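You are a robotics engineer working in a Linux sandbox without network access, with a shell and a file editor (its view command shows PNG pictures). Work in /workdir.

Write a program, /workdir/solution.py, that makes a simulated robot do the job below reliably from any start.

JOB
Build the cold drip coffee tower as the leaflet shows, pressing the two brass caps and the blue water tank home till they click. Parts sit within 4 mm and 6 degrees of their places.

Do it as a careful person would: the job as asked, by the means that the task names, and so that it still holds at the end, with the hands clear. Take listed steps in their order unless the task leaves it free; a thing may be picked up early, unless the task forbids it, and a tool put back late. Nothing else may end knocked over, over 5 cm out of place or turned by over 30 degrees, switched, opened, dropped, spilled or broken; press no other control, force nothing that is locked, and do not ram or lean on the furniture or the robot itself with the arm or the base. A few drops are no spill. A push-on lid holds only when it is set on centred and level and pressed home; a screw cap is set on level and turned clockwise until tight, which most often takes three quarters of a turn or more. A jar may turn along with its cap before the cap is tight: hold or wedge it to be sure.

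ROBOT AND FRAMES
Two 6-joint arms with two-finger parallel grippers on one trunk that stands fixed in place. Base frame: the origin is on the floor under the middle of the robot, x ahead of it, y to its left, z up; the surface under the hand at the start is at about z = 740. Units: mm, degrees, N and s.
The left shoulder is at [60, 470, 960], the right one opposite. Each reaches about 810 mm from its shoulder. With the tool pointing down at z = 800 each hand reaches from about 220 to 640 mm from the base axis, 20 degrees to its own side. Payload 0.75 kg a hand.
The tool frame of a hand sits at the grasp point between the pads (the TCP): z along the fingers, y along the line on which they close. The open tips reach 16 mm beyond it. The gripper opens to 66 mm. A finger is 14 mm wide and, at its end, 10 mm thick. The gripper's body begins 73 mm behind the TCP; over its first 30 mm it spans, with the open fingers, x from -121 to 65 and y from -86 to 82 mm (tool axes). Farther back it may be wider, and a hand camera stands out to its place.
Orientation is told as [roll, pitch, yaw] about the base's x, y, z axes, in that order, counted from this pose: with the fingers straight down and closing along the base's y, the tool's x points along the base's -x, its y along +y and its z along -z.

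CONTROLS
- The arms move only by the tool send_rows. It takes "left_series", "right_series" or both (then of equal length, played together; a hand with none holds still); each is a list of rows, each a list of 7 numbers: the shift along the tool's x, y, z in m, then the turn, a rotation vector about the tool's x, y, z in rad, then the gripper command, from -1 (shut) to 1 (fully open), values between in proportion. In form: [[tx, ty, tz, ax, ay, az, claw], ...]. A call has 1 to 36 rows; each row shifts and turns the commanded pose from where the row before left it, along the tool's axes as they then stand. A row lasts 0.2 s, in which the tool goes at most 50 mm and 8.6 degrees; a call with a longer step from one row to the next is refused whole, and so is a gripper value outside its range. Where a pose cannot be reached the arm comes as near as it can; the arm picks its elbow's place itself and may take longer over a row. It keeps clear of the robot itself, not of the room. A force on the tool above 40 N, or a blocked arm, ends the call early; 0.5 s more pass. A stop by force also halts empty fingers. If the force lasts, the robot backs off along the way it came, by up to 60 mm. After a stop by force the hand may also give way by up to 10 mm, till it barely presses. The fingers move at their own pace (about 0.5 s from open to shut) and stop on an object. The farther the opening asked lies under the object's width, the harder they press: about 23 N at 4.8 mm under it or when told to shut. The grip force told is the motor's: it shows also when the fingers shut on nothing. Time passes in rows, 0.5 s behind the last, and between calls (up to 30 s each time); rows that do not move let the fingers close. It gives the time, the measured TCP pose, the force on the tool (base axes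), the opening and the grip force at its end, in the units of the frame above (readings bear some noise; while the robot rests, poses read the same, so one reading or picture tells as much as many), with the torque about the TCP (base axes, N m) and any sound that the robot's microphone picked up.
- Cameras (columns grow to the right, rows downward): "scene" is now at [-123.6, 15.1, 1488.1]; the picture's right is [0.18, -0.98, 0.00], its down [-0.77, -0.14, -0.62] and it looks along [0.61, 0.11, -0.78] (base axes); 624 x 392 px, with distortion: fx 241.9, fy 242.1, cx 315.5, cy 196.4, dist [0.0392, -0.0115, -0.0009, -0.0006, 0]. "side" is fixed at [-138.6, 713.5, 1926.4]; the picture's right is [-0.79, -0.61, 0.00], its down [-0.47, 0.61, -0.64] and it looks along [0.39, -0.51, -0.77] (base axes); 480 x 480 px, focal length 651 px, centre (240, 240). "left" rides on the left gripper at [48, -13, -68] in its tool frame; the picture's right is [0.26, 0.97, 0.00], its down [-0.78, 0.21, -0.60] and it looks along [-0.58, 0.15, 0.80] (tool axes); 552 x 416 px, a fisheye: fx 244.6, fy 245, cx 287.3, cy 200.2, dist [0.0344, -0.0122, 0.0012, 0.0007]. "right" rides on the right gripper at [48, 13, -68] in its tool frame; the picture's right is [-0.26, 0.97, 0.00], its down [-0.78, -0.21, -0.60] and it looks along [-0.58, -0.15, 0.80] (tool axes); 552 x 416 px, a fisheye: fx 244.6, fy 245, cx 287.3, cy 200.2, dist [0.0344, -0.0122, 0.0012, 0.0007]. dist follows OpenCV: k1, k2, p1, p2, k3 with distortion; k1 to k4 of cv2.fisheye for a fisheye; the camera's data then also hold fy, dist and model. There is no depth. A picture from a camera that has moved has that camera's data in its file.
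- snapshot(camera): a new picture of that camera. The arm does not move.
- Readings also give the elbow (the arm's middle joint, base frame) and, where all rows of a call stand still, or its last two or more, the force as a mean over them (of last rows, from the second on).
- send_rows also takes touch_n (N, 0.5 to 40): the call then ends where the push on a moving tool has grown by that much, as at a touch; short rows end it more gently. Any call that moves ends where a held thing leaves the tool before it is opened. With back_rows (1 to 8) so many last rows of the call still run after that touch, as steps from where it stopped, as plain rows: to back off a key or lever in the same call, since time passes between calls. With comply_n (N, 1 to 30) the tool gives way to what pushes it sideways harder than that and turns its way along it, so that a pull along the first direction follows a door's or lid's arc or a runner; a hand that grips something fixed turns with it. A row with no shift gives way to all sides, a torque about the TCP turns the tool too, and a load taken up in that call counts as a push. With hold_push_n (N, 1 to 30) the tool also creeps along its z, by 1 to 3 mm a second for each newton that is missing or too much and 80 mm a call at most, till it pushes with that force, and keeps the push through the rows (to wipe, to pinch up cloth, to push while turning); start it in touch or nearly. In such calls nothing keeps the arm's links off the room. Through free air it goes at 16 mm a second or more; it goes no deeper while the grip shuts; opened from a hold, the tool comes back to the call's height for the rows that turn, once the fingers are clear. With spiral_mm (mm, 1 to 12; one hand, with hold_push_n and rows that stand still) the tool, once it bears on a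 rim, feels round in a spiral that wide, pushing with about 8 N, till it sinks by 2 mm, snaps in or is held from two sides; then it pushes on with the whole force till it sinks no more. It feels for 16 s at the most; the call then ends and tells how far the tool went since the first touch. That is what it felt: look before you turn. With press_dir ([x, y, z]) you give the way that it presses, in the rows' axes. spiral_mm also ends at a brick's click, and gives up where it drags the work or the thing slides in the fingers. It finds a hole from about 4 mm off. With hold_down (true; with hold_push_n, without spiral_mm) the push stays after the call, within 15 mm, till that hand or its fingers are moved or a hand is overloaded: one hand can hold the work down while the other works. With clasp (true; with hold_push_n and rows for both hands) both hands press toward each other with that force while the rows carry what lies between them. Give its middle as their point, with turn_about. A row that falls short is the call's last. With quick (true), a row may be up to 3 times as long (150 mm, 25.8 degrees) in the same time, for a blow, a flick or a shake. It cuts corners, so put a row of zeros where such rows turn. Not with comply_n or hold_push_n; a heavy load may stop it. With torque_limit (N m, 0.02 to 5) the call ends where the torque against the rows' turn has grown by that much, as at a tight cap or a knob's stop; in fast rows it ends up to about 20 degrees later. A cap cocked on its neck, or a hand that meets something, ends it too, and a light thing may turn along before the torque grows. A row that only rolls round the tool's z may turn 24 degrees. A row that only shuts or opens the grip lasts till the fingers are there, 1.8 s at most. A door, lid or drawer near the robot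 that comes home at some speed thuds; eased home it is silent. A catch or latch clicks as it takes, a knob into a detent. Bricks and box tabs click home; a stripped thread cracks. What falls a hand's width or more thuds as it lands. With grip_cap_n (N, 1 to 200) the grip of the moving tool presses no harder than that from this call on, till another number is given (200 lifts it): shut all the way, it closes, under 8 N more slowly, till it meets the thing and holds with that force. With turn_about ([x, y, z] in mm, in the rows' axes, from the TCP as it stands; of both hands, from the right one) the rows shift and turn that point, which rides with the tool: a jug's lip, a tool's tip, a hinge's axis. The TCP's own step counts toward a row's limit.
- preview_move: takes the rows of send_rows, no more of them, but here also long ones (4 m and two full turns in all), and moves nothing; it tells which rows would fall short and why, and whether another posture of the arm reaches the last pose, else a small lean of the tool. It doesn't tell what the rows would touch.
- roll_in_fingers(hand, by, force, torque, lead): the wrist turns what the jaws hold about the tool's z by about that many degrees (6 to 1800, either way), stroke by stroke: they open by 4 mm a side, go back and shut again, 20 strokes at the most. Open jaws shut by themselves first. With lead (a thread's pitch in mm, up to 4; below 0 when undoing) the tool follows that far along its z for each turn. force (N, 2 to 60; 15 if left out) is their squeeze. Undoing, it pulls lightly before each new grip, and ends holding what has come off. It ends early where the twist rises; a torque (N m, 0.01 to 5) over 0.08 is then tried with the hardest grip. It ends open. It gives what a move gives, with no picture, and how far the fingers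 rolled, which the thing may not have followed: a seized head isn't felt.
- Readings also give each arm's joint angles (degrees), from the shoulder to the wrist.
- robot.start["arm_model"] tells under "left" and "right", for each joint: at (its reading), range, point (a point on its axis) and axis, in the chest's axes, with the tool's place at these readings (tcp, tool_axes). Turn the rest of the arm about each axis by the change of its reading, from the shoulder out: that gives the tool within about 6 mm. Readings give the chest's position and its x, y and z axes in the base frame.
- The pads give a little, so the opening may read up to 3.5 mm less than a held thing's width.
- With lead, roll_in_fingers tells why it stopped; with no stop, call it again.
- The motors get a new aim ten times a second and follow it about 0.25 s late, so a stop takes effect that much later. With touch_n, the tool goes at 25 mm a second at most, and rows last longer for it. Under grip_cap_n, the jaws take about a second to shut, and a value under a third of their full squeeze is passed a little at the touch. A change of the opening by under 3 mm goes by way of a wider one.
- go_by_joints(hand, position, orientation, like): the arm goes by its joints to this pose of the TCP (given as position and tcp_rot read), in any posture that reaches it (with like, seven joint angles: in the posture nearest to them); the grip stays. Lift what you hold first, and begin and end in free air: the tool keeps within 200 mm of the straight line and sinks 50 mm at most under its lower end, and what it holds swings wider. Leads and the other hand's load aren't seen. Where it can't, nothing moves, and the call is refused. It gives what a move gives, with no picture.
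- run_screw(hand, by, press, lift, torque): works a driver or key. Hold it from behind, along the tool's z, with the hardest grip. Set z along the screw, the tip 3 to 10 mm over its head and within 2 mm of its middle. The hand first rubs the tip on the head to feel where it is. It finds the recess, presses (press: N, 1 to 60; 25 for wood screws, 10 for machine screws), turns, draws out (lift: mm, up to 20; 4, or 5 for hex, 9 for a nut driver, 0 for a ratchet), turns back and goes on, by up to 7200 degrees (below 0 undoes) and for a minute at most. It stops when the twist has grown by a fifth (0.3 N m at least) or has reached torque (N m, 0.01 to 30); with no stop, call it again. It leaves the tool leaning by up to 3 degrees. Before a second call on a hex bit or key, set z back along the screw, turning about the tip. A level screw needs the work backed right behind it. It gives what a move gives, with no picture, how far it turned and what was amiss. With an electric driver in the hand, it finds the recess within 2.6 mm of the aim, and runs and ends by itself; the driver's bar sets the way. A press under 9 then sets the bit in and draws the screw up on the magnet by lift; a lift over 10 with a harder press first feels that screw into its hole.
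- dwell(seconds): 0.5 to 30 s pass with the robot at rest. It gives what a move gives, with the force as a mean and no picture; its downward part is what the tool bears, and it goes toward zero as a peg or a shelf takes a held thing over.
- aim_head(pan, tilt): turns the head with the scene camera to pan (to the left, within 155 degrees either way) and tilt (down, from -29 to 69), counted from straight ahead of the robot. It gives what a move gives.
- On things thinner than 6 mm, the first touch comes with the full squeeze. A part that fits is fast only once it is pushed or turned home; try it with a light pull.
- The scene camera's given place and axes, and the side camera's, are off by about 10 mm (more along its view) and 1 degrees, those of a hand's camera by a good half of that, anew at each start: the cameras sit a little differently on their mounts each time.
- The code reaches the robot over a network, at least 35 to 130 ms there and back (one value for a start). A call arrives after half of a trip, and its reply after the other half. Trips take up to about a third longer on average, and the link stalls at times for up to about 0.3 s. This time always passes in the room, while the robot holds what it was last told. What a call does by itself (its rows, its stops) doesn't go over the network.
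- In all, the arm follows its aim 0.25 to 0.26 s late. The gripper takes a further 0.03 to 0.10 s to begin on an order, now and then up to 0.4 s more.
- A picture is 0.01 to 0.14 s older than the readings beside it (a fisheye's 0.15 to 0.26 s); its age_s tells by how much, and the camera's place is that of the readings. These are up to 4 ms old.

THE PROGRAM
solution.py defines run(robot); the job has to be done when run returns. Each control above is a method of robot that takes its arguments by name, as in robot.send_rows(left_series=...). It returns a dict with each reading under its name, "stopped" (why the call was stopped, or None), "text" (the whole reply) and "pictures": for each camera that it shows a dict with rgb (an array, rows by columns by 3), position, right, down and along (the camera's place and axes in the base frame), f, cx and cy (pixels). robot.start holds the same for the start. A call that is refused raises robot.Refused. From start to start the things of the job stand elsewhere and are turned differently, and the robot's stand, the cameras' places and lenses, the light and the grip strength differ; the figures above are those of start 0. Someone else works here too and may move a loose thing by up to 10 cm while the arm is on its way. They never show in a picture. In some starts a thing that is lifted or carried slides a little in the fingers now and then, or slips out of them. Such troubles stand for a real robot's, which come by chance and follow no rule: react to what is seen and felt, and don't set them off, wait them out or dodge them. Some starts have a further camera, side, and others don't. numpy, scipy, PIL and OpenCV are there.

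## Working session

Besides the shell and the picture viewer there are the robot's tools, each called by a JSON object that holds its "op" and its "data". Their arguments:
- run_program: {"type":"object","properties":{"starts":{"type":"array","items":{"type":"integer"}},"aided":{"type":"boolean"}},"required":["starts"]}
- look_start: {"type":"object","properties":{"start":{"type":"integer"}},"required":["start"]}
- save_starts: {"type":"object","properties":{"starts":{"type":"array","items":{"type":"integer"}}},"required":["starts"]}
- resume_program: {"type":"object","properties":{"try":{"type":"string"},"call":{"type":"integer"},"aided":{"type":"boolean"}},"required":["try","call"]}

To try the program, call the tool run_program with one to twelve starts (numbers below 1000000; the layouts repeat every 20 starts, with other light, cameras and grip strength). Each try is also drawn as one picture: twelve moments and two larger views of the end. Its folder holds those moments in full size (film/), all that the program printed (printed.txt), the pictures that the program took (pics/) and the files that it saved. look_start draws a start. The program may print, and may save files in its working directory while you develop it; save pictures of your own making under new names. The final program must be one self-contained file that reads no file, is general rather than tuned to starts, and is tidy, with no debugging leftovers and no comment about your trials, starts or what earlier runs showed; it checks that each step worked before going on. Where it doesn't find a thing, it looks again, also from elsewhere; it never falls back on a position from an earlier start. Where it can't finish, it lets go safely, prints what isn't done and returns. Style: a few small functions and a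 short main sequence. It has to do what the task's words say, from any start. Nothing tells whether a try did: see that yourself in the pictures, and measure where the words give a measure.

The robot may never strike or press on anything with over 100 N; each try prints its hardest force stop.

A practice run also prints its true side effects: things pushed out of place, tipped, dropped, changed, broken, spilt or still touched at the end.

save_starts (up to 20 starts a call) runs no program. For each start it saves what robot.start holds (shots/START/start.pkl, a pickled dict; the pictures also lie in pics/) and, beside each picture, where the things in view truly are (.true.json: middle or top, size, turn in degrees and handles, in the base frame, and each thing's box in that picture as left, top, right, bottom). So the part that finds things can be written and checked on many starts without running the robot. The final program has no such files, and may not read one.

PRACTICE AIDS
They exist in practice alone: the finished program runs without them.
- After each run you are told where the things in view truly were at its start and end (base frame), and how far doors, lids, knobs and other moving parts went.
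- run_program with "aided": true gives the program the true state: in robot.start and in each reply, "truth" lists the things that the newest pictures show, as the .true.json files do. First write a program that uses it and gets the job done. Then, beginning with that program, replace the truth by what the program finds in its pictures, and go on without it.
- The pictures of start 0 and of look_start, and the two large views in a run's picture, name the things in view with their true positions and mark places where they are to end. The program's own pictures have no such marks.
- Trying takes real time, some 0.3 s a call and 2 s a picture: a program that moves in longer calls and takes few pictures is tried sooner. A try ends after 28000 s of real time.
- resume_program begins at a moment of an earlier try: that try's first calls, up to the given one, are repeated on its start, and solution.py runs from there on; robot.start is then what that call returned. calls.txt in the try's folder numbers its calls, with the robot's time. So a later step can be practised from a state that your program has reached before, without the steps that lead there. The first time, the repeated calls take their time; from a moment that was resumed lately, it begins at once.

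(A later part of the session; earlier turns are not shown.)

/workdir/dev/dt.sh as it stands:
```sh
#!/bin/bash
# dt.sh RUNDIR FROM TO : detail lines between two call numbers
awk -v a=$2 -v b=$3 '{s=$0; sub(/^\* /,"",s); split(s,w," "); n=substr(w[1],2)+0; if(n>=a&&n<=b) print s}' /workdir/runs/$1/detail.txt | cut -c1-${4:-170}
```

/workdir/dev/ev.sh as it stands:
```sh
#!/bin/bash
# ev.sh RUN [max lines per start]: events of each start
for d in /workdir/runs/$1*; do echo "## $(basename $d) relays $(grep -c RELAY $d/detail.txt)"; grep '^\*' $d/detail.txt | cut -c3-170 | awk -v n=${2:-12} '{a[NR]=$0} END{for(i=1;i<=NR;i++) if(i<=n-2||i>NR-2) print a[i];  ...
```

{"op": "run_program", "data": {"starts": [200,204,205,207,211,212], "aided": true}}

```text
start 200: the program ran to its end; ended at 509 s after 169 calls; force stops 0; side effects: none; picture: runs/020_start200/film.png
truly, at the start (base frame, mm): coffee tower base middle [426.0, -60.0, 759.0], turned -90.0 degrees; dark tower post middle [630.0, 231.0, 811.0], turned -80.0 degrees; pale tower post middle [650.0, 117.0, 802.0], turned -80.0 degrees; dark tower post middle [640.0, 174.0, 811.0], turned -80.0 degrees; pale tower post middle [660.0, 60.0, 802.0], turned -80.0 degrees; dark tower shelf middle [504.0, -349.0, 758.0], turned -90.0 degrees; pale tower shelf middle [594.0, -349.0, 758.0], turned -90.0 degrees; small glass beaker middle [313.0, -185.0, 775.0], turned 157.0 degrees; amber coffee funnel middle [355.0, 420.0, 770.0], turned -51.0 degrees; steel filter disc middle [348.0, 276.0, 754.0], turned -102.0 degrees; white drip dish middle [535.0, 8.0, 748.0], turned 24.0 degrees; brass drip nozzle middle [358.0, -313.0, 753.0], turned 148.0 degrees; wooden tank lid middle [553.0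, 127.0, 753.0], turned -175.0 degrees; brass post cap middle [310.0, -64.0, 750.0], turned -24.0 degrees; brass post cap middle [596.0, -111.0, 750.0], turned 174.0 degrees; blue water tank middle [272.0, -365.0, 768.0], turned -112.0 degrees
truly, at the end (base frame, mm): coffee tower base middle [426.0, -60.0, 759.0], turned -90.0 degrees; dark tower post middle [630.0, 231.0, 811.0], turned -80.0 degrees; pale tower post middle [650.0, 117.0, 802.0], turned -80.0 degrees; dark tower post middle [640.0, 174.0, 811.0], turned -80.0 degrees; pale tower post middle [660.0, 60.0, 802.0], turned -80.0 degrees; dark tower shelf middle [504.0, -349.0, 758.0], turned -90.0 degrees; pale tower shelf middle [594.0, -349.0, 758.0], turned -90.0 degrees; small glass beaker middle [422.0, -59.0, 798.0], turned -113.0 degrees; amber coffee funnel middle [355.0, 420.0, 770.0], turned -51.0 degrees; steel filter disc middle [348.0, 276.0, 754.0], turned -102.0 degrees; white drip dish middle [535.0, 8.0, 748.0], turned 24.0 degrees; brass drip nozzle middle [358.0, -313.0, 753.0], turned 148.0 degrees; wooden tank lid middle [553.0, 127.0, 753.0], turned -175.0 degrees; brass post cap middle [310.0, -64.0, 750.0], turned -24.0 degrees; brass post cap middle [596.0, -111.0, 750.0], turned 174.0 degrees; blue water tank middle [272.0, -365.0, 768.0], turned -112.0 degrees

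start 204: the program ran to its end; ended at 459 s after 142 calls; force stops 0; side effects: none; picture: runs/020_start204/film.png
truly, at the start (base frame, mm): coffee tower base middle [452.0, -145.0, 759.0], turned -23.0 degrees; dark tower post middle [622.0, 316.0, 811.0], turned -92.0 degrees; pale tower post middle [619.0, 200.0, 802.0], turned -92.0 degrees; dark tower post middle [621.0, 258.0, 811.0], turned -92.0 degrees; pale tower post middle [617.0, 142.0, 802.0], turned -92.0 degrees; dark tower shelf middle [498.0, -365.0, 758.0], turned -97.0 degrees; pale tower shelf middle [588.0, -376.0, 758.0], turned -97.0 degrees; small glass beaker middle [355.0, 316.0, 775.0], turned -78.0 degrees; amber coffee funnel middle [440.0, 261.0, 770.0], turned -170.0 degrees; steel filter disc middle [483.0, 65.0, 754.0], turned 10.0 degrees; white drip dish middle [634.0, -44.0, 748.0], turned 25.0 degrees; brass drip nozzle middle [305.0, -307.0, 757.0], turned -115.0 degrees; wooden tank lid middle [421.0, 159.0, 753.0], turned -180.0 degrees; brass post cap middle [307.0, -373.0, 750.0], turned 45.0 degrees; brass post cap middle [333.0, -13.0, 750.0], turned -130.0 degrees; blue water tank middle [284.0, -468.0, 768.0], turned 107.0 degrees
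truly, at the end (base frame, mm): coffee tower base middle [452.0, -145.0, 759.0], turned -23.0 degrees; dark tower post middle [622.0, 316.0, 811.0], turned -92.0 degrees; pale tower post middle [619.0, 200.0, 802.0], turned -92.0 degrees; dark tower post middle [621.0, 258.0, 811.0], turned -92.0 degrees; pale tower post middle [617.0, 142.0, 802.0], turned -92.0 degrees; dark tower shelf middle [498.0, -365.0, 758.0], turned -97.0 degrees; pale tower shelf middle [588.0, -376.0, 758.0], turned -97.0 degrees; small glass beaker middle [450.0, -143.0, 798.0], turned 153.0 degrees; amber coffee funnel middle [440.0, 261.0, 770.0], turned -170.0 degrees; steel filter disc middle [483.0, 65.0, 754.0], turned 10.0 degrees; white drip dish middle [634.0, -44.0, 748.0], turned 25.0 degrees; brass drip nozzle middle [305.0, -307.0, 757.0], turned -115.0 degrees; wooden tank lid middle [421.0, 159.0, 753.0], turned -180.0 degrees; brass post cap middle [307.0, -373.0, 750.0], turned 45.0 degrees; brass post cap middle [333.0, -13.0, 750.0], turned -130.0 degrees; blue water tank middle [284.0, -468.0, 768.0], turned 107.0 degrees

start 205: the program ran to its end; ended at 876 s after 322 calls; force stops 0; side effects: none; picture: runs/020_start205/film.png
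truly, at the start (base frame, mm): coffee tower base middle [481.0, -160.0, 759.0], turned 177.0 degrees; dark tower post middle [692.0, 313.0, 811.0], turned -119.0 degrees; pale tower post middle [636.0, 212.0, 802.0], turned -119.0 degrees; dark tower post middle [664.0, 263.0, 811.0], turned -119.0 degrees; pale tower post middle [608.0, 161.0, 802.0], turned -119.0 degrees; dark tower shelf middle [496.0, -399.0, 758.0], turned -79.0 degrees; pale tower shelf middle [584.0, -381.0, 758.0], turned -79.0 degrees; small glass beaker middle [642.0, 23.0, 775.0], turned -4.0 degrees; amber coffee funnel middle [384.0, 60.0, 770.0], turned 152.0 degrees; steel filter disc middle [401.0, 212.0, 754.0], turned -42.0 degrees; white drip dish middle [488.0, 74.0, 748.0], turned 22.0 degrees; brass drip nozzle middle [306.0, -277.0, 757.0], turned -122.0 degrees; wooden tank lid middle [464.0, 297.0, 753.0], turned 67.0 degrees; brass post cap middle [318.0, -137.0, 750.0], turned 56.0 degrees; brass post cap middle [412.0, -13.0, 750.0], turned 51.0 degrees; blue water tank middle [349.0, -477.0, 776.0], turned 12.0 degrees
truly, at the end (base frame, mm): coffee tower base middle [481.0, -160.0, 759.0], turned 177.0 degrees; dark tower post middle [692.0, 313.0, 811.0], turned -119.0 degrees; pale tower post middle [636.0, 212.0, 802.0], turned -119.0 degrees; dark tower post middle [664.0, 263.0, 811.0], turned -119.0 degrees; pale tower post middle [608.0, 161.0, 802.0], turned -119.0 degrees; dark tower shelf middle [496.0, -399.0, 758.0], turned -79.0 degrees; pale tower shelf middle [584.0, -381.0, 758.0], turned -79.0 degrees; small glass beaker middle [480.0, -160.0, 795.0], turned 25.0 degrees; amber coffee funnel middle [384.0, 60.0, 770.0], turned 152.0 degrees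; steel filter disc middle [401.0, 212.0, 754.0], turned -42.0 degrees; white drip dish middle [488.0, 74.0, 748.0], turned 22.0 degrees; brass drip nozzle middle [306.0, -277.0, 757.0], turned -122.0 degrees; wooden tank lid middle [464.0, 297.0, 753.0], turned 67.0 degrees; brass post cap middle [318.0, -137.0, 750.0], turned 56.0 degrees; brass post cap middle [412.0, -13.0, 750.0], turned 51.0 degrees; blue water tank middle [349.0, -477.0, 776.0], turned 12.0 degrees

start 207: the program ran to its end; ended at 298 s after 107 calls; force stops 0; side effects: none; picture: runs/020_start207/film.png
truly, at the start (base frame, mm): coffee tower base middle [457.0, -102.0, 759.0], turned -162.0 degrees; dark tower post middle [485.0, 223.0, 811.0], turned -125.0 degrees; pale tower post middle [419.0, 128.0, 802.0], turned -125.0 degrees; dark tower post middle [452.0, 175.0, 811.0], turned -125.0 degrees; pale tower post middle [386.0, 80.0, 802.0], turned -125.0 degrees; dark tower shelf middle [496.0, -371.0, 758.0], turned -92.0 degrees; pale tower shelf middle [586.0, -374.0, 758.0], turned -92.0 degrees; small glass beaker middle [598.0, 172.0, 775.0], turned -78.0 degrees; amber coffee funnel middle [296.0, -33.0, 770.0], turned 93.0 degrees; steel filter disc middle [578.0, 358.0, 754.0], turned 108.0 degrees; white drip dish middle [638.0, 61.0, 748.0], turned -53.0 degrees; brass drip nozzle middle [302.0, -421.0, 757.0], turned -179.0 degrees; wooden tank lid middle [410.0, 324.0, 753.0], turned 91.0 degrees; brass post cap middle [427.0, 11.0, 750.0], turned 162.0 degrees; brass post cap middle [558.0, 55.0, 750.0], turned 35.0 degrees; blue water tank middle [391.0, -484.0, 776.0], turned 73.0 degrees
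truly, at the end (base frame, mm): coffee tower base middle [457.0, -102.0, 759.0], turned -162.0 degrees; dark tower post middle [485.0, 223.0, 811.0], turned -125.0 degrees; pale tower post middle [419.0, 128.0, 802.0], turned -125.0 degrees; dark tower post middle [452.0, 175.0, 811.0], turned -125.0 degrees; pale tower post middle [386.0, 80.0, 802.0], turned -125.0 degrees; dark tower shelf middle [496.0, -371.0, 758.0], turned -92.0 degrees; pale tower shelf middle [586.0, -374.0, 758.0], turned -92.0 degrees; small glass beaker middle [471.0, 10.0, 775.0], turned 45.0 degrees; amber coffee funnel middle [296.0, -33.0, 770.0], turned 93.0 degrees; steel filter disc middle [578.0, 358.0, 754.0], turned 108.0 degrees; white drip dish middle [638.0, 61.0, 748.0], turned -53.0 degrees; brass drip nozzle middle [302.0, -421.0, 757.0], turned -179.0 degrees; wooden tank lid middle [410.0, 324.0, 753.0], turned 91.0 degrees; brass post cap middle [423.0, 14.0, 750.0], turned 159.0 degrees; brass post cap middle [558.0, 55.0, 750.0], turned 35.0 degrees; blue water tank middle [391.0, -484.0, 776.0], turned 73.0 degrees

start 211: the program ran to its end; ended at 351 s after 151 calls; force stops 0; side effects: none; picture: runs/020_start211/film.png
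truly, at the start (base frame, mm): coffee tower base middle [431.0, -59.0, 759.0], turned 176.0 degrees; dark tower post middle [666.0, 286.0, 811.0], turned -106.0 degrees; pale tower post middle [634.0, 174.0, 802.0], turned -106.0 degrees; dark tower post middle [650.0, 230.0, 811.0], turned -106.0 degrees; pale tower post middle [618.0, 119.0, 802.0], turned -106.0 degrees; dark tower shelf middle [538.0, -414.0, 758.0], turned -90.0 degrees; pale tower shelf middle [628.0, -415.0, 758.0], turned -90.0 degrees; small glass beaker middle [618.0, -138.0, 775.0], turned 136.0 degrees; amber coffee funnel middle [392.0, 388.0, 770.0], turned 90.0 degrees; steel filter disc middle [483.0, 352.0, 754.0], turned 35.0 degrees; white drip dish middle [592.0, -13.0, 748.0], turned -21.0 degrees; brass drip nozzle middle [450.0, -249.0, 757.0], turned -76.0 degrees; wooden tank lid middle [470.0, 184.0, 753.0], turned 73.0 degrees; brass post cap middle [402.0, -183.0, 750.0], turned 104.0 degrees; brass post cap middle [451.0, -169.0, 750.0], turned -67.0 degrees; blue water tank middle [628.0, -228.0, 776.0], turned -101.0 degrees
truly, at the end (base frame, mm): coffee tower base middle [431.0, -59.0, 759.0], turned 176.0 degrees; dark tower post middle [666.0, 286.0, 811.0], turned -106.0 degrees; pale tower post middle [634.0, 174.0, 802.0], turned -106.0 degrees; dark tower post middle [650.0, 230.0, 811.0], turned -106.0 degrees; pale tower post middle [618.0, 119.0, 802.0], turned -106.0 degrees; dark tower shelf middle [538.0, -414.0, 758.0], turned -90.0 degrees; pale tower shelf middle [628.0, -415.0, 758.0], turned -90.0 degrees; small glass beaker middle [432.0, -58.0, 795.0], turned -161.0 degrees; amber coffee funnel middle [392.0, 388.0, 770.0], turned 90.0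 degrees; steel filter disc middle [483.0, 352.0, 754.0], turned 35.0 degrees; white drip dish middle [370.0, 236.0, 748.0], turned 38.0 degrees; brass drip nozzle middle [450.0, -249.0, 757.0], turned -76.0 degrees; wooden tank lid middle [470.0, 184.0, 753.0], turned 73.0 degrees; brass post cap middle [402.0, -183.0, 750.0], turned 104.0 degrees; brass post cap middle [451.0, -169.0, 750.0], turned -67.0 degrees; blue water tank middle [628.0, -228.0, 776.0], turned -101.0 degrees

start 212: the program ran to its end; ended at 324 s after 131 calls; force stops 0; side effects: none; picture: runs/020_start212/film.png
truly, at the start (base frame, mm): coffee tower base middle [400.0, 14.0, 759.0], turned -130.0 degrees; dark tower post middle [527.0, 366.0, 811.0], turned -90.0 degrees; pale tower post middle [526.0, 250.0, 802.0], turned -90.0 degrees; dark tower post middle [527.0, 308.0, 811.0], turned -90.0 degrees; pale tower post middle [526.0, 192.0, 802.0], turned -90.0 degrees; dark tower shelf middle [503.0, -321.0, 758.0], turned -95.0 degrees; pale tower shelf middle [593.0, -329.0, 758.0], turned -95.0 degrees; small glass beaker middle [665.0, 59.0, 775.0], turned -82.0 degrees; amber coffee funnel middle [574.0, 29.0, 770.0], turned 34.0 degrees; steel filter disc middle [340.0, 428.0, 754.0], turned 94.0 degrees; white drip dish middle [354.0, 238.0, 748.0], turned 85.0 degrees; brass drip nozzle middle [507.0, -165.0, 757.0], turned 76.0 degrees; wooden tank lid middle [675.0, 165.0, 753.0], turned -6.0 degrees; brass post cap middle [355.0, -465.0, 750.0], turned 113.0 degrees; brass post cap middle [451.0, -151.0, 750.0], turned -63.0 degrees; blue water tank middle [349.0, -211.0, 776.0], turned -65.0 degrees
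truly, at the end (base frame, mm): coffee tower base middle [400.0, 14.0, 759.0], turned -130.0 degrees; dark tower post middle [527.0, 366.0, 811.0], turned -90.0 degrees; pale tower post middle [526.0, 250.0, 802.0], turned -90.0 degrees; dark tower post middle [527.0, 308.0, 811.0], turned -90.0 degrees; pale tower post middle [526.0, 192.0, 802.0], turned -90.0 degrees; dark tower shelf middle [503.0, -321.0, 758.0], turned -95.0 degrees; pale tower shelf middle [593.0, -329.0, 758.0], turned -95.0 degrees; small glass beaker middle [327.0, 49.0, 779.0], turned 111.0 degrees; amber coffee funnel middle [574.0, 29.0, 770.0], turned 34.0 degrees; steel filter disc middle [340.0, 428.0, 754.0], turned 94.0 degrees; white drip dish middle [354.0, 238.0, 748.0], turned 85.0 degrees; brass drip nozzle middle [507.0, -165.0, 757.0], turned 76.0 degrees; wooden tank lid middle [675.0, 165.0, 753.0], turned -6.0 degrees; brass post cap middle [355.0, -465.0, 750.0], turned 113.0 degrees; brass post cap middle [451.0, -151.0, 750.0], turned -63.0 degrees; blue water tank middle [349.0, -211.0, 776.0], turned -65.0 degrees
```

```bash
cd /workdir; dev/ev.sh 020 8; dev/dt.sh 020_start207 38 107 | grep -v "^c[0-9]* find" | head -50
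```

```text
## 020_start200 relays 0
c43 TEXT the right forearm leant on something, up to 38 N
c43 TEXT hardest press of base, trunk or arm so far: 36 N
c43 TEXT stops so far: 1
c43 TEXT stopped in row 6 (right hand): the arm was blocked; the commanded pose is now the measured one
c44 TEXT the right forearm leant on something, up to 6 N
c44 TEXT hardest press of base, trunk or arm so far: 36 N
...
c169 TEXT stops so far: 2
c169 END looks 73 t508.9 wall 1270 cpu 340
## 020_start204 relays 0
c49 found pale post e[-4.7 0.3 0.] lean 0.0/0 foot 12
c58 found lid e[-5.4 -0.4 0.] lean 0.0/0 foot 0
c63 TEXT the right wrist leant on something, up to 9 N
c65 TEXT the right wrist leant on something, up to 10 N
c67 found tank e[-2.2 -0.2 1.7] lean 91.2/90 foot -12
c76 found filter e[-1.5 2.2 0.] lean 0.0/0 foot 0
...
c140 PRINT Not done: beaker, dark post, dark post, dark shelf, funnel, filter, dish, pale post, pale post, pale shelf, cap, cap, nozzle, tank, lid (the beaker could not
c142 END looks 58 t458.8 wall 1131 cpu 302
## 020_start205 relays 0
c53 found pale post e[-8. 16.7 0.] lean 0.0/0 foot 12
c61 found pale post e[0.5 4.7 0.] lean 0.0/0 foot 12
c70 found lid e[-2.9 4.1 0.] lean 0.0/0 foot 0
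c77 found cap e[1.9 4. 0.] lean 0.0/0 foot 0
c86 found funnel e[0.9 3.6 0.] lean 0.0/0 foot 0
c95 found filter e[0.2 3. 0.] lean 0.0/0 foot 0
...
c321 PRINT Not done: beaker, dark post, dark post, dark shelf, funnel, filter, dish, pale post, pale post, pale shelf, cap, cap, nozzle, tank, lid (the beaker could not
c322 END looks 140 t875.9 wall 1744 cpu 435
## 020_start207 relays 0
c49 found filter e[1.4 8.6 0.] lean 0.0/0 foot 0
c72 L30 line_up r j0.8/0.2 beaker 0.36/287 d33.7/3.8 e[20.7 -10.3 -27.7] lean 3.8/2 foot 26 off [-8. 14.5 -20.6] mis 19.3
c76 L31 line_up l j0.2/0.1 beaker 0.52/665 d18.2/5.1 e[12.8 5.5 -22.8] lean 5.4/4 foot 62 off [7.9 -15. 22.4] mis 21.3 op 55.4 F[-0. 0. 2.]
c77 L32 line_up r j0.6/0.1 beaker 0.37/333 d25.5/4.8 e[24.6 -7.5 -42.6] lean 4.2/4 foot 62 off [-3.3 -5.3 1.5] mis 9.5
c81 L33 line_up l j0.4/0.1 beaker 0.63/515 d15.3/5.3 e[11.3 3.1 -43.3] lean 5.4/3 foot 75 off [10.9 -7.9 13.9] mis 17.9 op 55.4 F[-2. 0. 2.]
c90 L38 enter r j0.2/0.1 beaker 0.51/240 d23.9/0.3 e[13.5 4.2 -65.3] lean 1.5/3 foot 62 off [-2. 2.9 -22.3] mis 4.0
...
c106 PRINT Not done: beaker, dark post, dark post, dark shelf, funnel, filter, dish, pale post, pale post, pale shelf, cap, cap, nozzle, tank, lid (the beaker could not
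c107 END looks 43 t298.0 wall 986 cpu 281
## 020_start211 relays 2
c69 PRINT dish: it does not sit right
c135 PRINT beaker: it does not sit right
c142 L64 take r j0.2/0.2 beaker 0.81/255 d32.9/4.0 e[-4.8 -4.8 -33.7] lean 0.3/0 foot 20 rel [25.4 1.7 76.7] [1.8 -3.5 -0.]
c142 PRINT beaker: it has moved
c146 L65 take r j0.2/0.2 beaker 0.70/233 d13.7/5.8 e[-5.1 0.5 -44.3] lean 5.5/0 foot 20 rel [6.7 2.1 58.1] [-5.4 -1.5 0.7]
c148 PRINT beaker: it has moved
c150 PRINT Not done: beaker, dark post, dark post, dark shelf, funnel, filter, dish, pale post, pale post, pale shelf, cap, cap, nozzle, tank, lid (the beaker could not
c151 END looks 67 t350.7 wall 1091 cpu 302
## 020_start212 relays 0
c41 TEXT the right wrist leant on something, up to 42 N
c41 TEXT hardest press of base, trunk or arm so far: 38 N
c41 TEXT stops so far: 1
c41 TEXT stopped in row 25 (right hand): the arm was blocked (hand on something outside); the commanded pose is now the measured one
c42 TEXT hardest press of base, trunk or arm so far: 38 N
c42 TEXT stops so far: 1
...
c131 TEXT stops so far: 2
c131 END looks 58 t323.4 wall 1048 cpu 290
c38 L16 tour r j0.7/0.1 base:0.86
c40 L17 tour r j0.0/0.0 
c40 search filter
c43 L18 close_views l j2.1/0.9 dost:0.73 llid:0.70 bker:0.38
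c46 L19 close_views l j0.9/0.1 dost:0.83 bker:0.55
c49 L20 close_views r j3.8/0.4 dost:0.82 dost:0.78 post:0.74 dish:0.96 llid:0.74 ccap:0.84 bker:0.30
c49 found filter e[1.4 8.6 0.] lean 0.0/0 foot 0
c49 == beaker tNone cpu233
c49 take beaker left cost 1.3 at [603.9 183.2 740.] lean 0 hand tilt 35/35
c52 L21 take l j1.8/0.3 beaker 0.61/509 d1.0/0.0 e[5.1 10.4 0.] lean 0.0/0 foot 0 rel [22.7 -3.9 39.] [0.4 -0. -0.5]
c54 L22 take l j0.6/0.2 beaker 0.67/531 d1.3/0.0 e[5. 9.1 0.1] lean 0.0/0 foot 0 rel [23.4 1. 36.5] [-0. 0. -0.1]
c56 L23 take l j0.3/0.1 beaker 0.61/496 d1.1/0.0 e[5.2 10.2 0.1] lean 0.0/0 foot 0 rel [27.2 -0.3 35.4] [-0.4 -0.1 0.3]
c58 L24 take l j0.2/0.0 beaker 0.62/481 d0.2/0.0 e[5.3 10. 0.1] lean 0.0/0 foot 0 rel [27.9 -0.3 38.9] [0. 0.2 -0.]
c60 L25 take l j0.9/0.2 beaker 0.63/809 d0.4/0.0 e[5.4 10.3 0.2] lean 0.0/0 foot 0 rel [1.9 0.2 0.2] [0.2 0.1 0.2]
c63 L26 take l j2.4/0.2 beaker 0.58/844 d4.5/0.5 e[5.3 10.3 -0.8] lean 0.3/0 foot 45 rel [0.5 0.1 -4.] [-0. -0.1 0.2] op 55.4 F[2. -2. -6.]
c66 L27 run l j5.8/0.5 beaker 0.59/836 d6.0/1.1 e[10.4 5.9 1.3] lean 1.1/0 foot 44 off [3.3 1.5 25.3] mis 3.7 op 55.4 F[2. -2. 2.]
c67 L28 run r j2.5/0.3 beaker 0.28/239 d0.3/0.0 e[10.2 5.7 1.3] lean 1.1/0 foot 44 off [3.3 1.5 25.3] mis 3.7
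c71 L29 line_up l j2.3/0.1 beaker 0.54/826 d2.4/0.2 e[10.6 5.5 0.7] lean 0.6/2 foot 26 off [2.7 -0.2 7.7] mis 2.7 op 55.4 F[7. -9. -0.]
c72 L30 line_up r j0.8/0.2 beaker 0.36/287 d33.7/3.8 e[20.7 -10.3 -27.7] lean 3.8/2 foot 26 off [-8. 14.5 -20.6] mis 19.3
c76 L31 line_up l j0.2/0.1 beaker 0.52/665 d18.2/5.1 e[12.8 5.5 -22.8] lean 5.4/4 foot 62 off [7.9 -15. 22.4] mis 21.3 op 55.4 F[-0. 0. 2.]
c77 L32 line_up r j0.6/0.1 beaker 0.37/333 d25.5/4.8 e[24.6 -7.5 -42.6] lean 4.2/4 foot 62 off [-3.3 -5.3 1.5] mis 9.5
c81 L33 line_up l j0.4/0.1 beaker 0.63/515 d15.3/5.3 e[11.3 3.1 -43.3] lean 5.4/3 foot 75 off [10.9 -7.9 13.9] mis 17.9 op 55.4 F[-2. 0. 2.]
c82 L34 line_up r j0.4/0.1 beaker 0.14/249 d0.1/0.0 e[11.4 3.2 -43.3] lean 5.4/3 foot 75 off [10.9 -7.9 13.9] mis 17.9
c86 L35 line_up l j0.7/0.1 beaker 0.56/517 d1.2/1.2 e[9.5 7.2 -43.1] lean 1.3/3 foot 72 off [1.4 -0.5 10.9] mis 1.8 op 55.4 F[2. -4. 2.]
c87 L36 line_up r j0.1/0.1 beaker 0.23/280 d0.1/0.0 e[9.6 7.2 -43.1] lean 1.3/3 foot 72 off [1.4 -0.5 10.9] mis 1.8
c89 L37 enter l j0.4/0.0 beaker 0.56/500 d0.8/0.4 e[9.9 7.6 -42.9] lean 1.4/3 foot 62 off [2. 0.2 1.1] mis 2.4 op 55.4 F[0. -0. 1.]
c90 L38 enter r j0.2/0.1 beaker 0.51/240 d23.9/0.3 e[13.5 4.2 -65.3] lean 1.5/3 foot 62 off [-2. 2.9 -22.3] mis 4.0
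c92 L39 run l j0.5/0.2 beaker 0.42/516 d23.7/0.6 e[10.9 8.8 -47.7] lean 1.8/2 foot 90 off [0.7 2.7 23.4] mis 3.6 op 55.4 F[-2. 4. -5.]
c93 L40 run r j0.2/0.1 beaker 0.38/364 d23.3/5.0 e[22.8 0.7 -67.2] lean 6.7/2 foot 91 off [-13.4 5.4 5.] mis 20.2
c95 PRINT beaker: the way is out of reach
c96 take beaker right cost 0.0 at [482. -108.3 778.3] lean 6 hand tilt 19/14
c100 MOVED cap [427. 11. 750.] -> [423. 14. 750.] tilt 0
c100 L41 take r j2.5/0.4 beaker 0.48/356 d38.9/26.2 e[-10.9 -105.8 16.4] lean 32.1/180 foot 0 rel [36.1 15.6 62.] [-15. -21.2 4.1]
c100 PRINT beaker: it has moved
c102 take beaker right cost 0.7 at [464.4 -77.7 761.8] lean 32 hand tilt 28/4
c104 L42 take r j0.6/0.1 beaker 0.80/170 d34.5/11.6 e[-6.3 -99. -19.6] lean 43.6/180 foot 0 rel [37.7 0.8 78.6] [-0.2 -11.5 -0.2]
c104 PRINT beaker: it has moved
c106 PRINT Not done: beaker, dark post, dark post, dark shelf, funnel, filter, dish, pale post, pale post, pale shelf, cap, cap, nozzle, tank, lid (the beaker could not b
c106 leave left [1.8 -0.4 -0.3 -2.1 0.2 -0.5], right [0. 0.9 -0.9 1. -1.4 0.1]
c107 END looks 43 t298.0 wall 986 cpu 281
```

```bash
cd /workdir && for s in 200 212 204; do echo "# $s"; grep -v "hardest\|stops so far" runs/020_start$s/detail.txt | grep -B4 -A1 "leant" | cut -c1-150 | head -16; done; grep find runs/020_start205/detail.txt | head -24 | cut -c1-70; grep -h "leant\|blocked" runs/020*/detail.txt | wc -l; python3 -c "import threadpoolctl" ; nproc
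```

```text
# 200
c40 find filter 0.46 [355.2 281.2 754.] tilt 0 views 16
c40 find beaker 0.44 [322.4 -180.3 775.] tilt 0 views 16
c40 search nozzle
c42 L18 close_views r j2.5/0.9 delf:0.86 pelf:0.80 tank:0.49 bker:0.33
* c43 TEXT the right forearm leant on something, up to 38 N
* c43 TEXT stopped in row 6 (right hand): the arm was blocked; the commanded pose is now the measured one
* c44 TEXT the right forearm leant on something, up to 6 N
c47 L19 close_views l j3.4/0.3 base:0.91 delf:0.83 dish:0.83 ccap:0.82 tank:0.72 bker:0.58
c47 find nozzle 0.50 [368.4 -306.7 752.7] tilt 50 views 2
* c47 found nozzle e[10.4 6.3 -0.3] lean 49.6/50 foot -14
c47 search tank
c50 L20 close_views r j1.6/0.5 delf:0.91 nzle:0.67 bker:0.38
* c51 TEXT the right wrist leant on something, up to 32 N
* c51 TEXT stopped in row 10 (right hand): the arm was blocked (hand on something outside); the commanded pose is now the measured one
# 212
c40 find tank 0.47 [348.3 -205.2 776.] tilt 0 views 16
c40 find filter 0.58 [338.3 431.2 754.] tilt 0 views 16
c40 find beaker 0.39 [668.1 62.3 775.] tilt 0 views 16
c40 search cap
* c41 TEXT the right wrist leant on something, up to 42 N
* c41 TEXT stopped in row 25 (right hand): the arm was blocked (hand on something outside); the commanded pose is now the measured one
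* c43 TEXT the right wrist leant on something, up to 41 N
* c43 TEXT stopped in row 5 (right hand): the arm was blocked; the commanded pose is now the measured one
# 204
c58 find lid 0.69 [415.6 158.6 753.] tilt 0 views 3
* c58 found lid e[-5.4 -0.4 0.] lean 0.0/0 foot 0
c58 search tank
c61 L24 close_views r j2.5/0.5 delf:0.88 nzle:0.88 ccap:0.75
* c63 TEXT the right wrist leant on something, up to 9 N
c64 L25 close_views r j2.2/0.7 delf:0.79 pelf:0.89 nzle:0.70 ccap:0.82
* c65 TEXT the right wrist leant on something, up to 10 N
c67 L26 close_views l j3.2/0.3 base:0.95 delf:0.78 pelf:0.86 nzle:0.87 ccap:0.51
c5 find base 0.30 [393.2 -210.2 760.9] tilt 0 views 1
c7 find base 0.14 [464.1 -177.3 760.9] tilt 0 views 1
c9 find base 0.46 [476.6 -155.3 760.9] tilt 0 views 1
c28 find base 0.67 [481.3 -163.5 760.9] tilt 0 views 1
c44 find leaflet 0.63 [757.9 -314.1 870.] tilt 0 views 16
c44 find dark shelf 0.71 [500.7 -392.8 758.5] tilt 0 views 16
c44 find pale shelf 0.76 [589.2 -375.7 758.5] tilt 0 views 16
c44 find rails 0.40 [543.6 -385.3 747.] tilt 0 views 16
c44 find stand 0.83 [390.6 -345.1 751.2] tilt 0 views 16
c44 find dark post 0.56 [663.3 265.8 811.5] tilt 0 views 16
c44 find dark post 0.56 [691.7 316.5 811.5] tilt 0 views 16
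c44 find pale post 0.50 [633.9 214.5 802.] tilt 0 views 16
c44 find pale post 0.45 [606.9 163.5 802.] tilt 0 views 16
c44 find rack 0.56 [648.3 237.5 746.] tilt 0 views 16
c44 find dish 0.61 [491.7 79.8 748.5] tilt 0 views 16
c44 find lid 0.49 [462.6 299.4 753.] tilt 0 views 16
c44 find nozzle 0.72 [311.4 -271.9 757.] tilt 0 views 16
c44 find cap 0.68 [322.1 -133.5 750.] tilt 0 views 16
c44 find cap 0.50 [414.4 -8.7 750.] tilt 0 views 16
c44 find funnel 0.34 [385.4 63.7 770.] tilt 0 views 16
c44 find tank 0.57 [353.6 -472.3 776.] tilt 0 views 16
c44 find filter 0.40 [391.5 212.4 754.] tilt 0 views 16
c44 find beaker 0.35 [644.4 27.6 775.] tilt 0 views 16
c53 find pale post 0.50 [628. 228.7 802.] tilt 0 views 3
11
2Traceback (most recent call last):
  File "<string>", line 1, in <module>
    import threadpoolctl
ModuleNotFoundError: No module named 'threadpoolctl'
```

View /workdir/runs/020_start212/film.png

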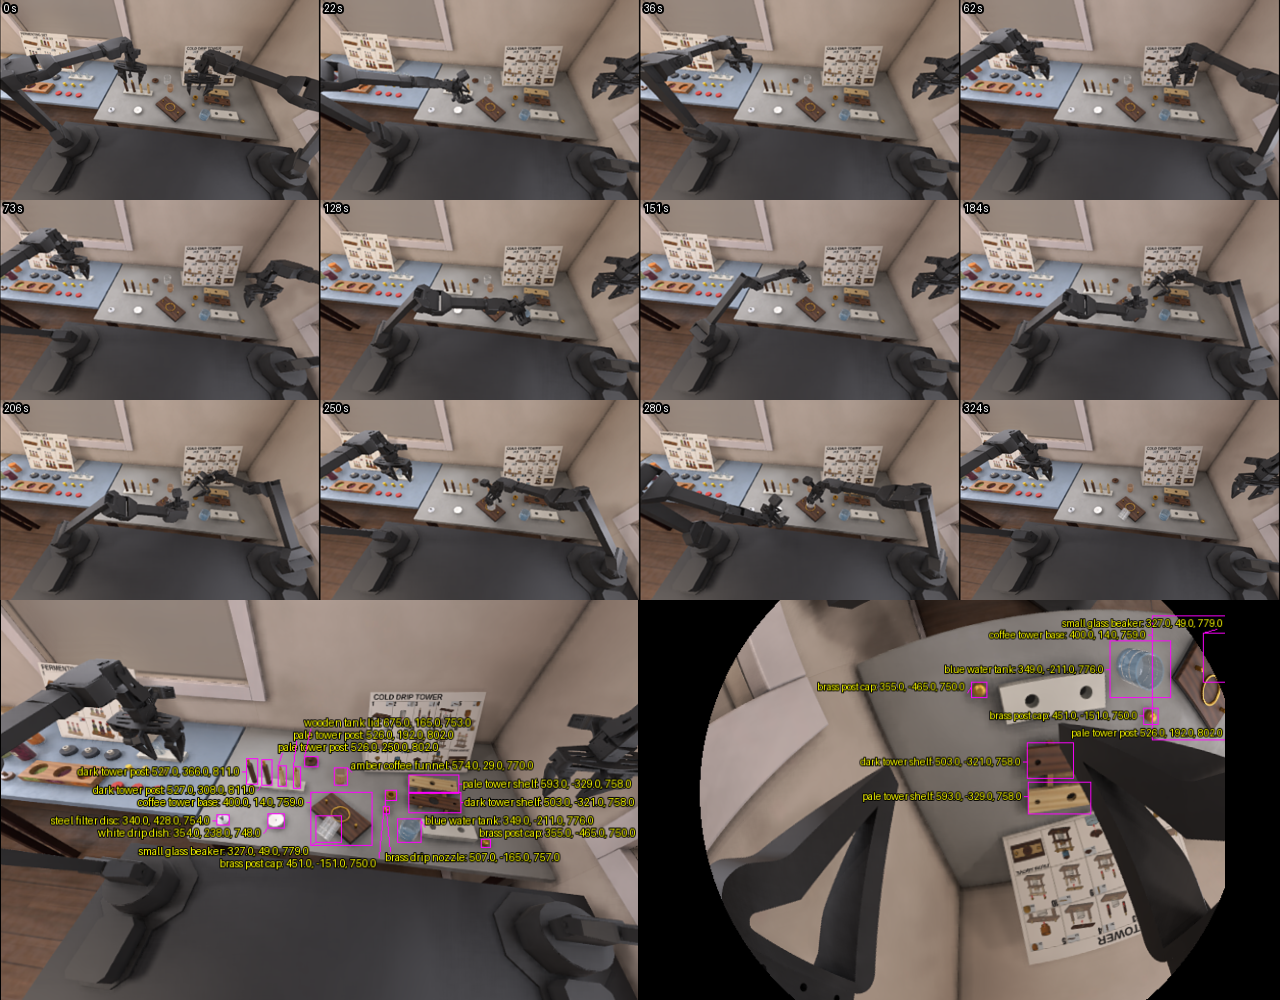

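```bash
cd /workdir; wc -l src/*.py dev/*.py; ls runs | tail -12
```

```text
    92 src/00_head.py
    60 src/05_belief.py
    91 src/08_shapes.py
   208 src/10_arm.py
   104 src/15_kinds.py
   165 src/20_picture.py
   156 src/25_find.py
   194 src/30_plan.py
   189 src/40_bench.py
   276 src/50_job.py
    75 dev/aid.py
    13 dev/an1.py
    11 dev/c1.py
    12 dev/c2.py
    27 dev/cam.py
    46 dev/ctl.py
    29 dev/d1.py
    10 dev/d2.py
    17 dev/d3.py
    12 dev/d4.py
    30 dev/d5.py
    11 dev/d6.py
    16 dev/d7.py
     9 dev/ed.py
    20 dev/f1.py
    42 dev/f2.py
     5 dev/g1.py
    15 dev/g2.py
    40 dev/g3.py
    15 dev/g4.py
    12 dev/g5.py
     5 dev/g6.py
    46 dev/geo.py
     8 dev/grid.py
    85 dev/h.py
    35 dev/kin.py
     7 dev/mont.py
     6 dev/mv.py
    25 dev/off.py
    25 dev/p1.py
    13 dev/p2.py
    14 dev/p3.py
    13 dev/p4.py
    15 dev/rec.py
    50 dev/replay.py
     7 dev/s_aid.py
     2 dev/s_h.py
    20 dev/s_photo.py
    12 dev/s_survey.py
    15 dev/see.py
    40 dev/sv.py
    12 dev/t1.py
    22 dev/t10.py
    17 dev/t11.py
    18 dev/t2.py
    26 dev/t3.py
    23 dev/t4.py
    11 dev/t5.py
     8 dev/t6.py
    11 dev/t7.py
    17 dev/t8.py
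    12 dev/t9.py
   131 dev/vis.py
    18 dev/x1.py
    16 dev/zoom.py
  2787 total
019_start106
019_start109
019_start110
019_start114
019_start117
019_start118
020_start200
020_start204
020_start205
020_start207
020_start211
020_start212
```

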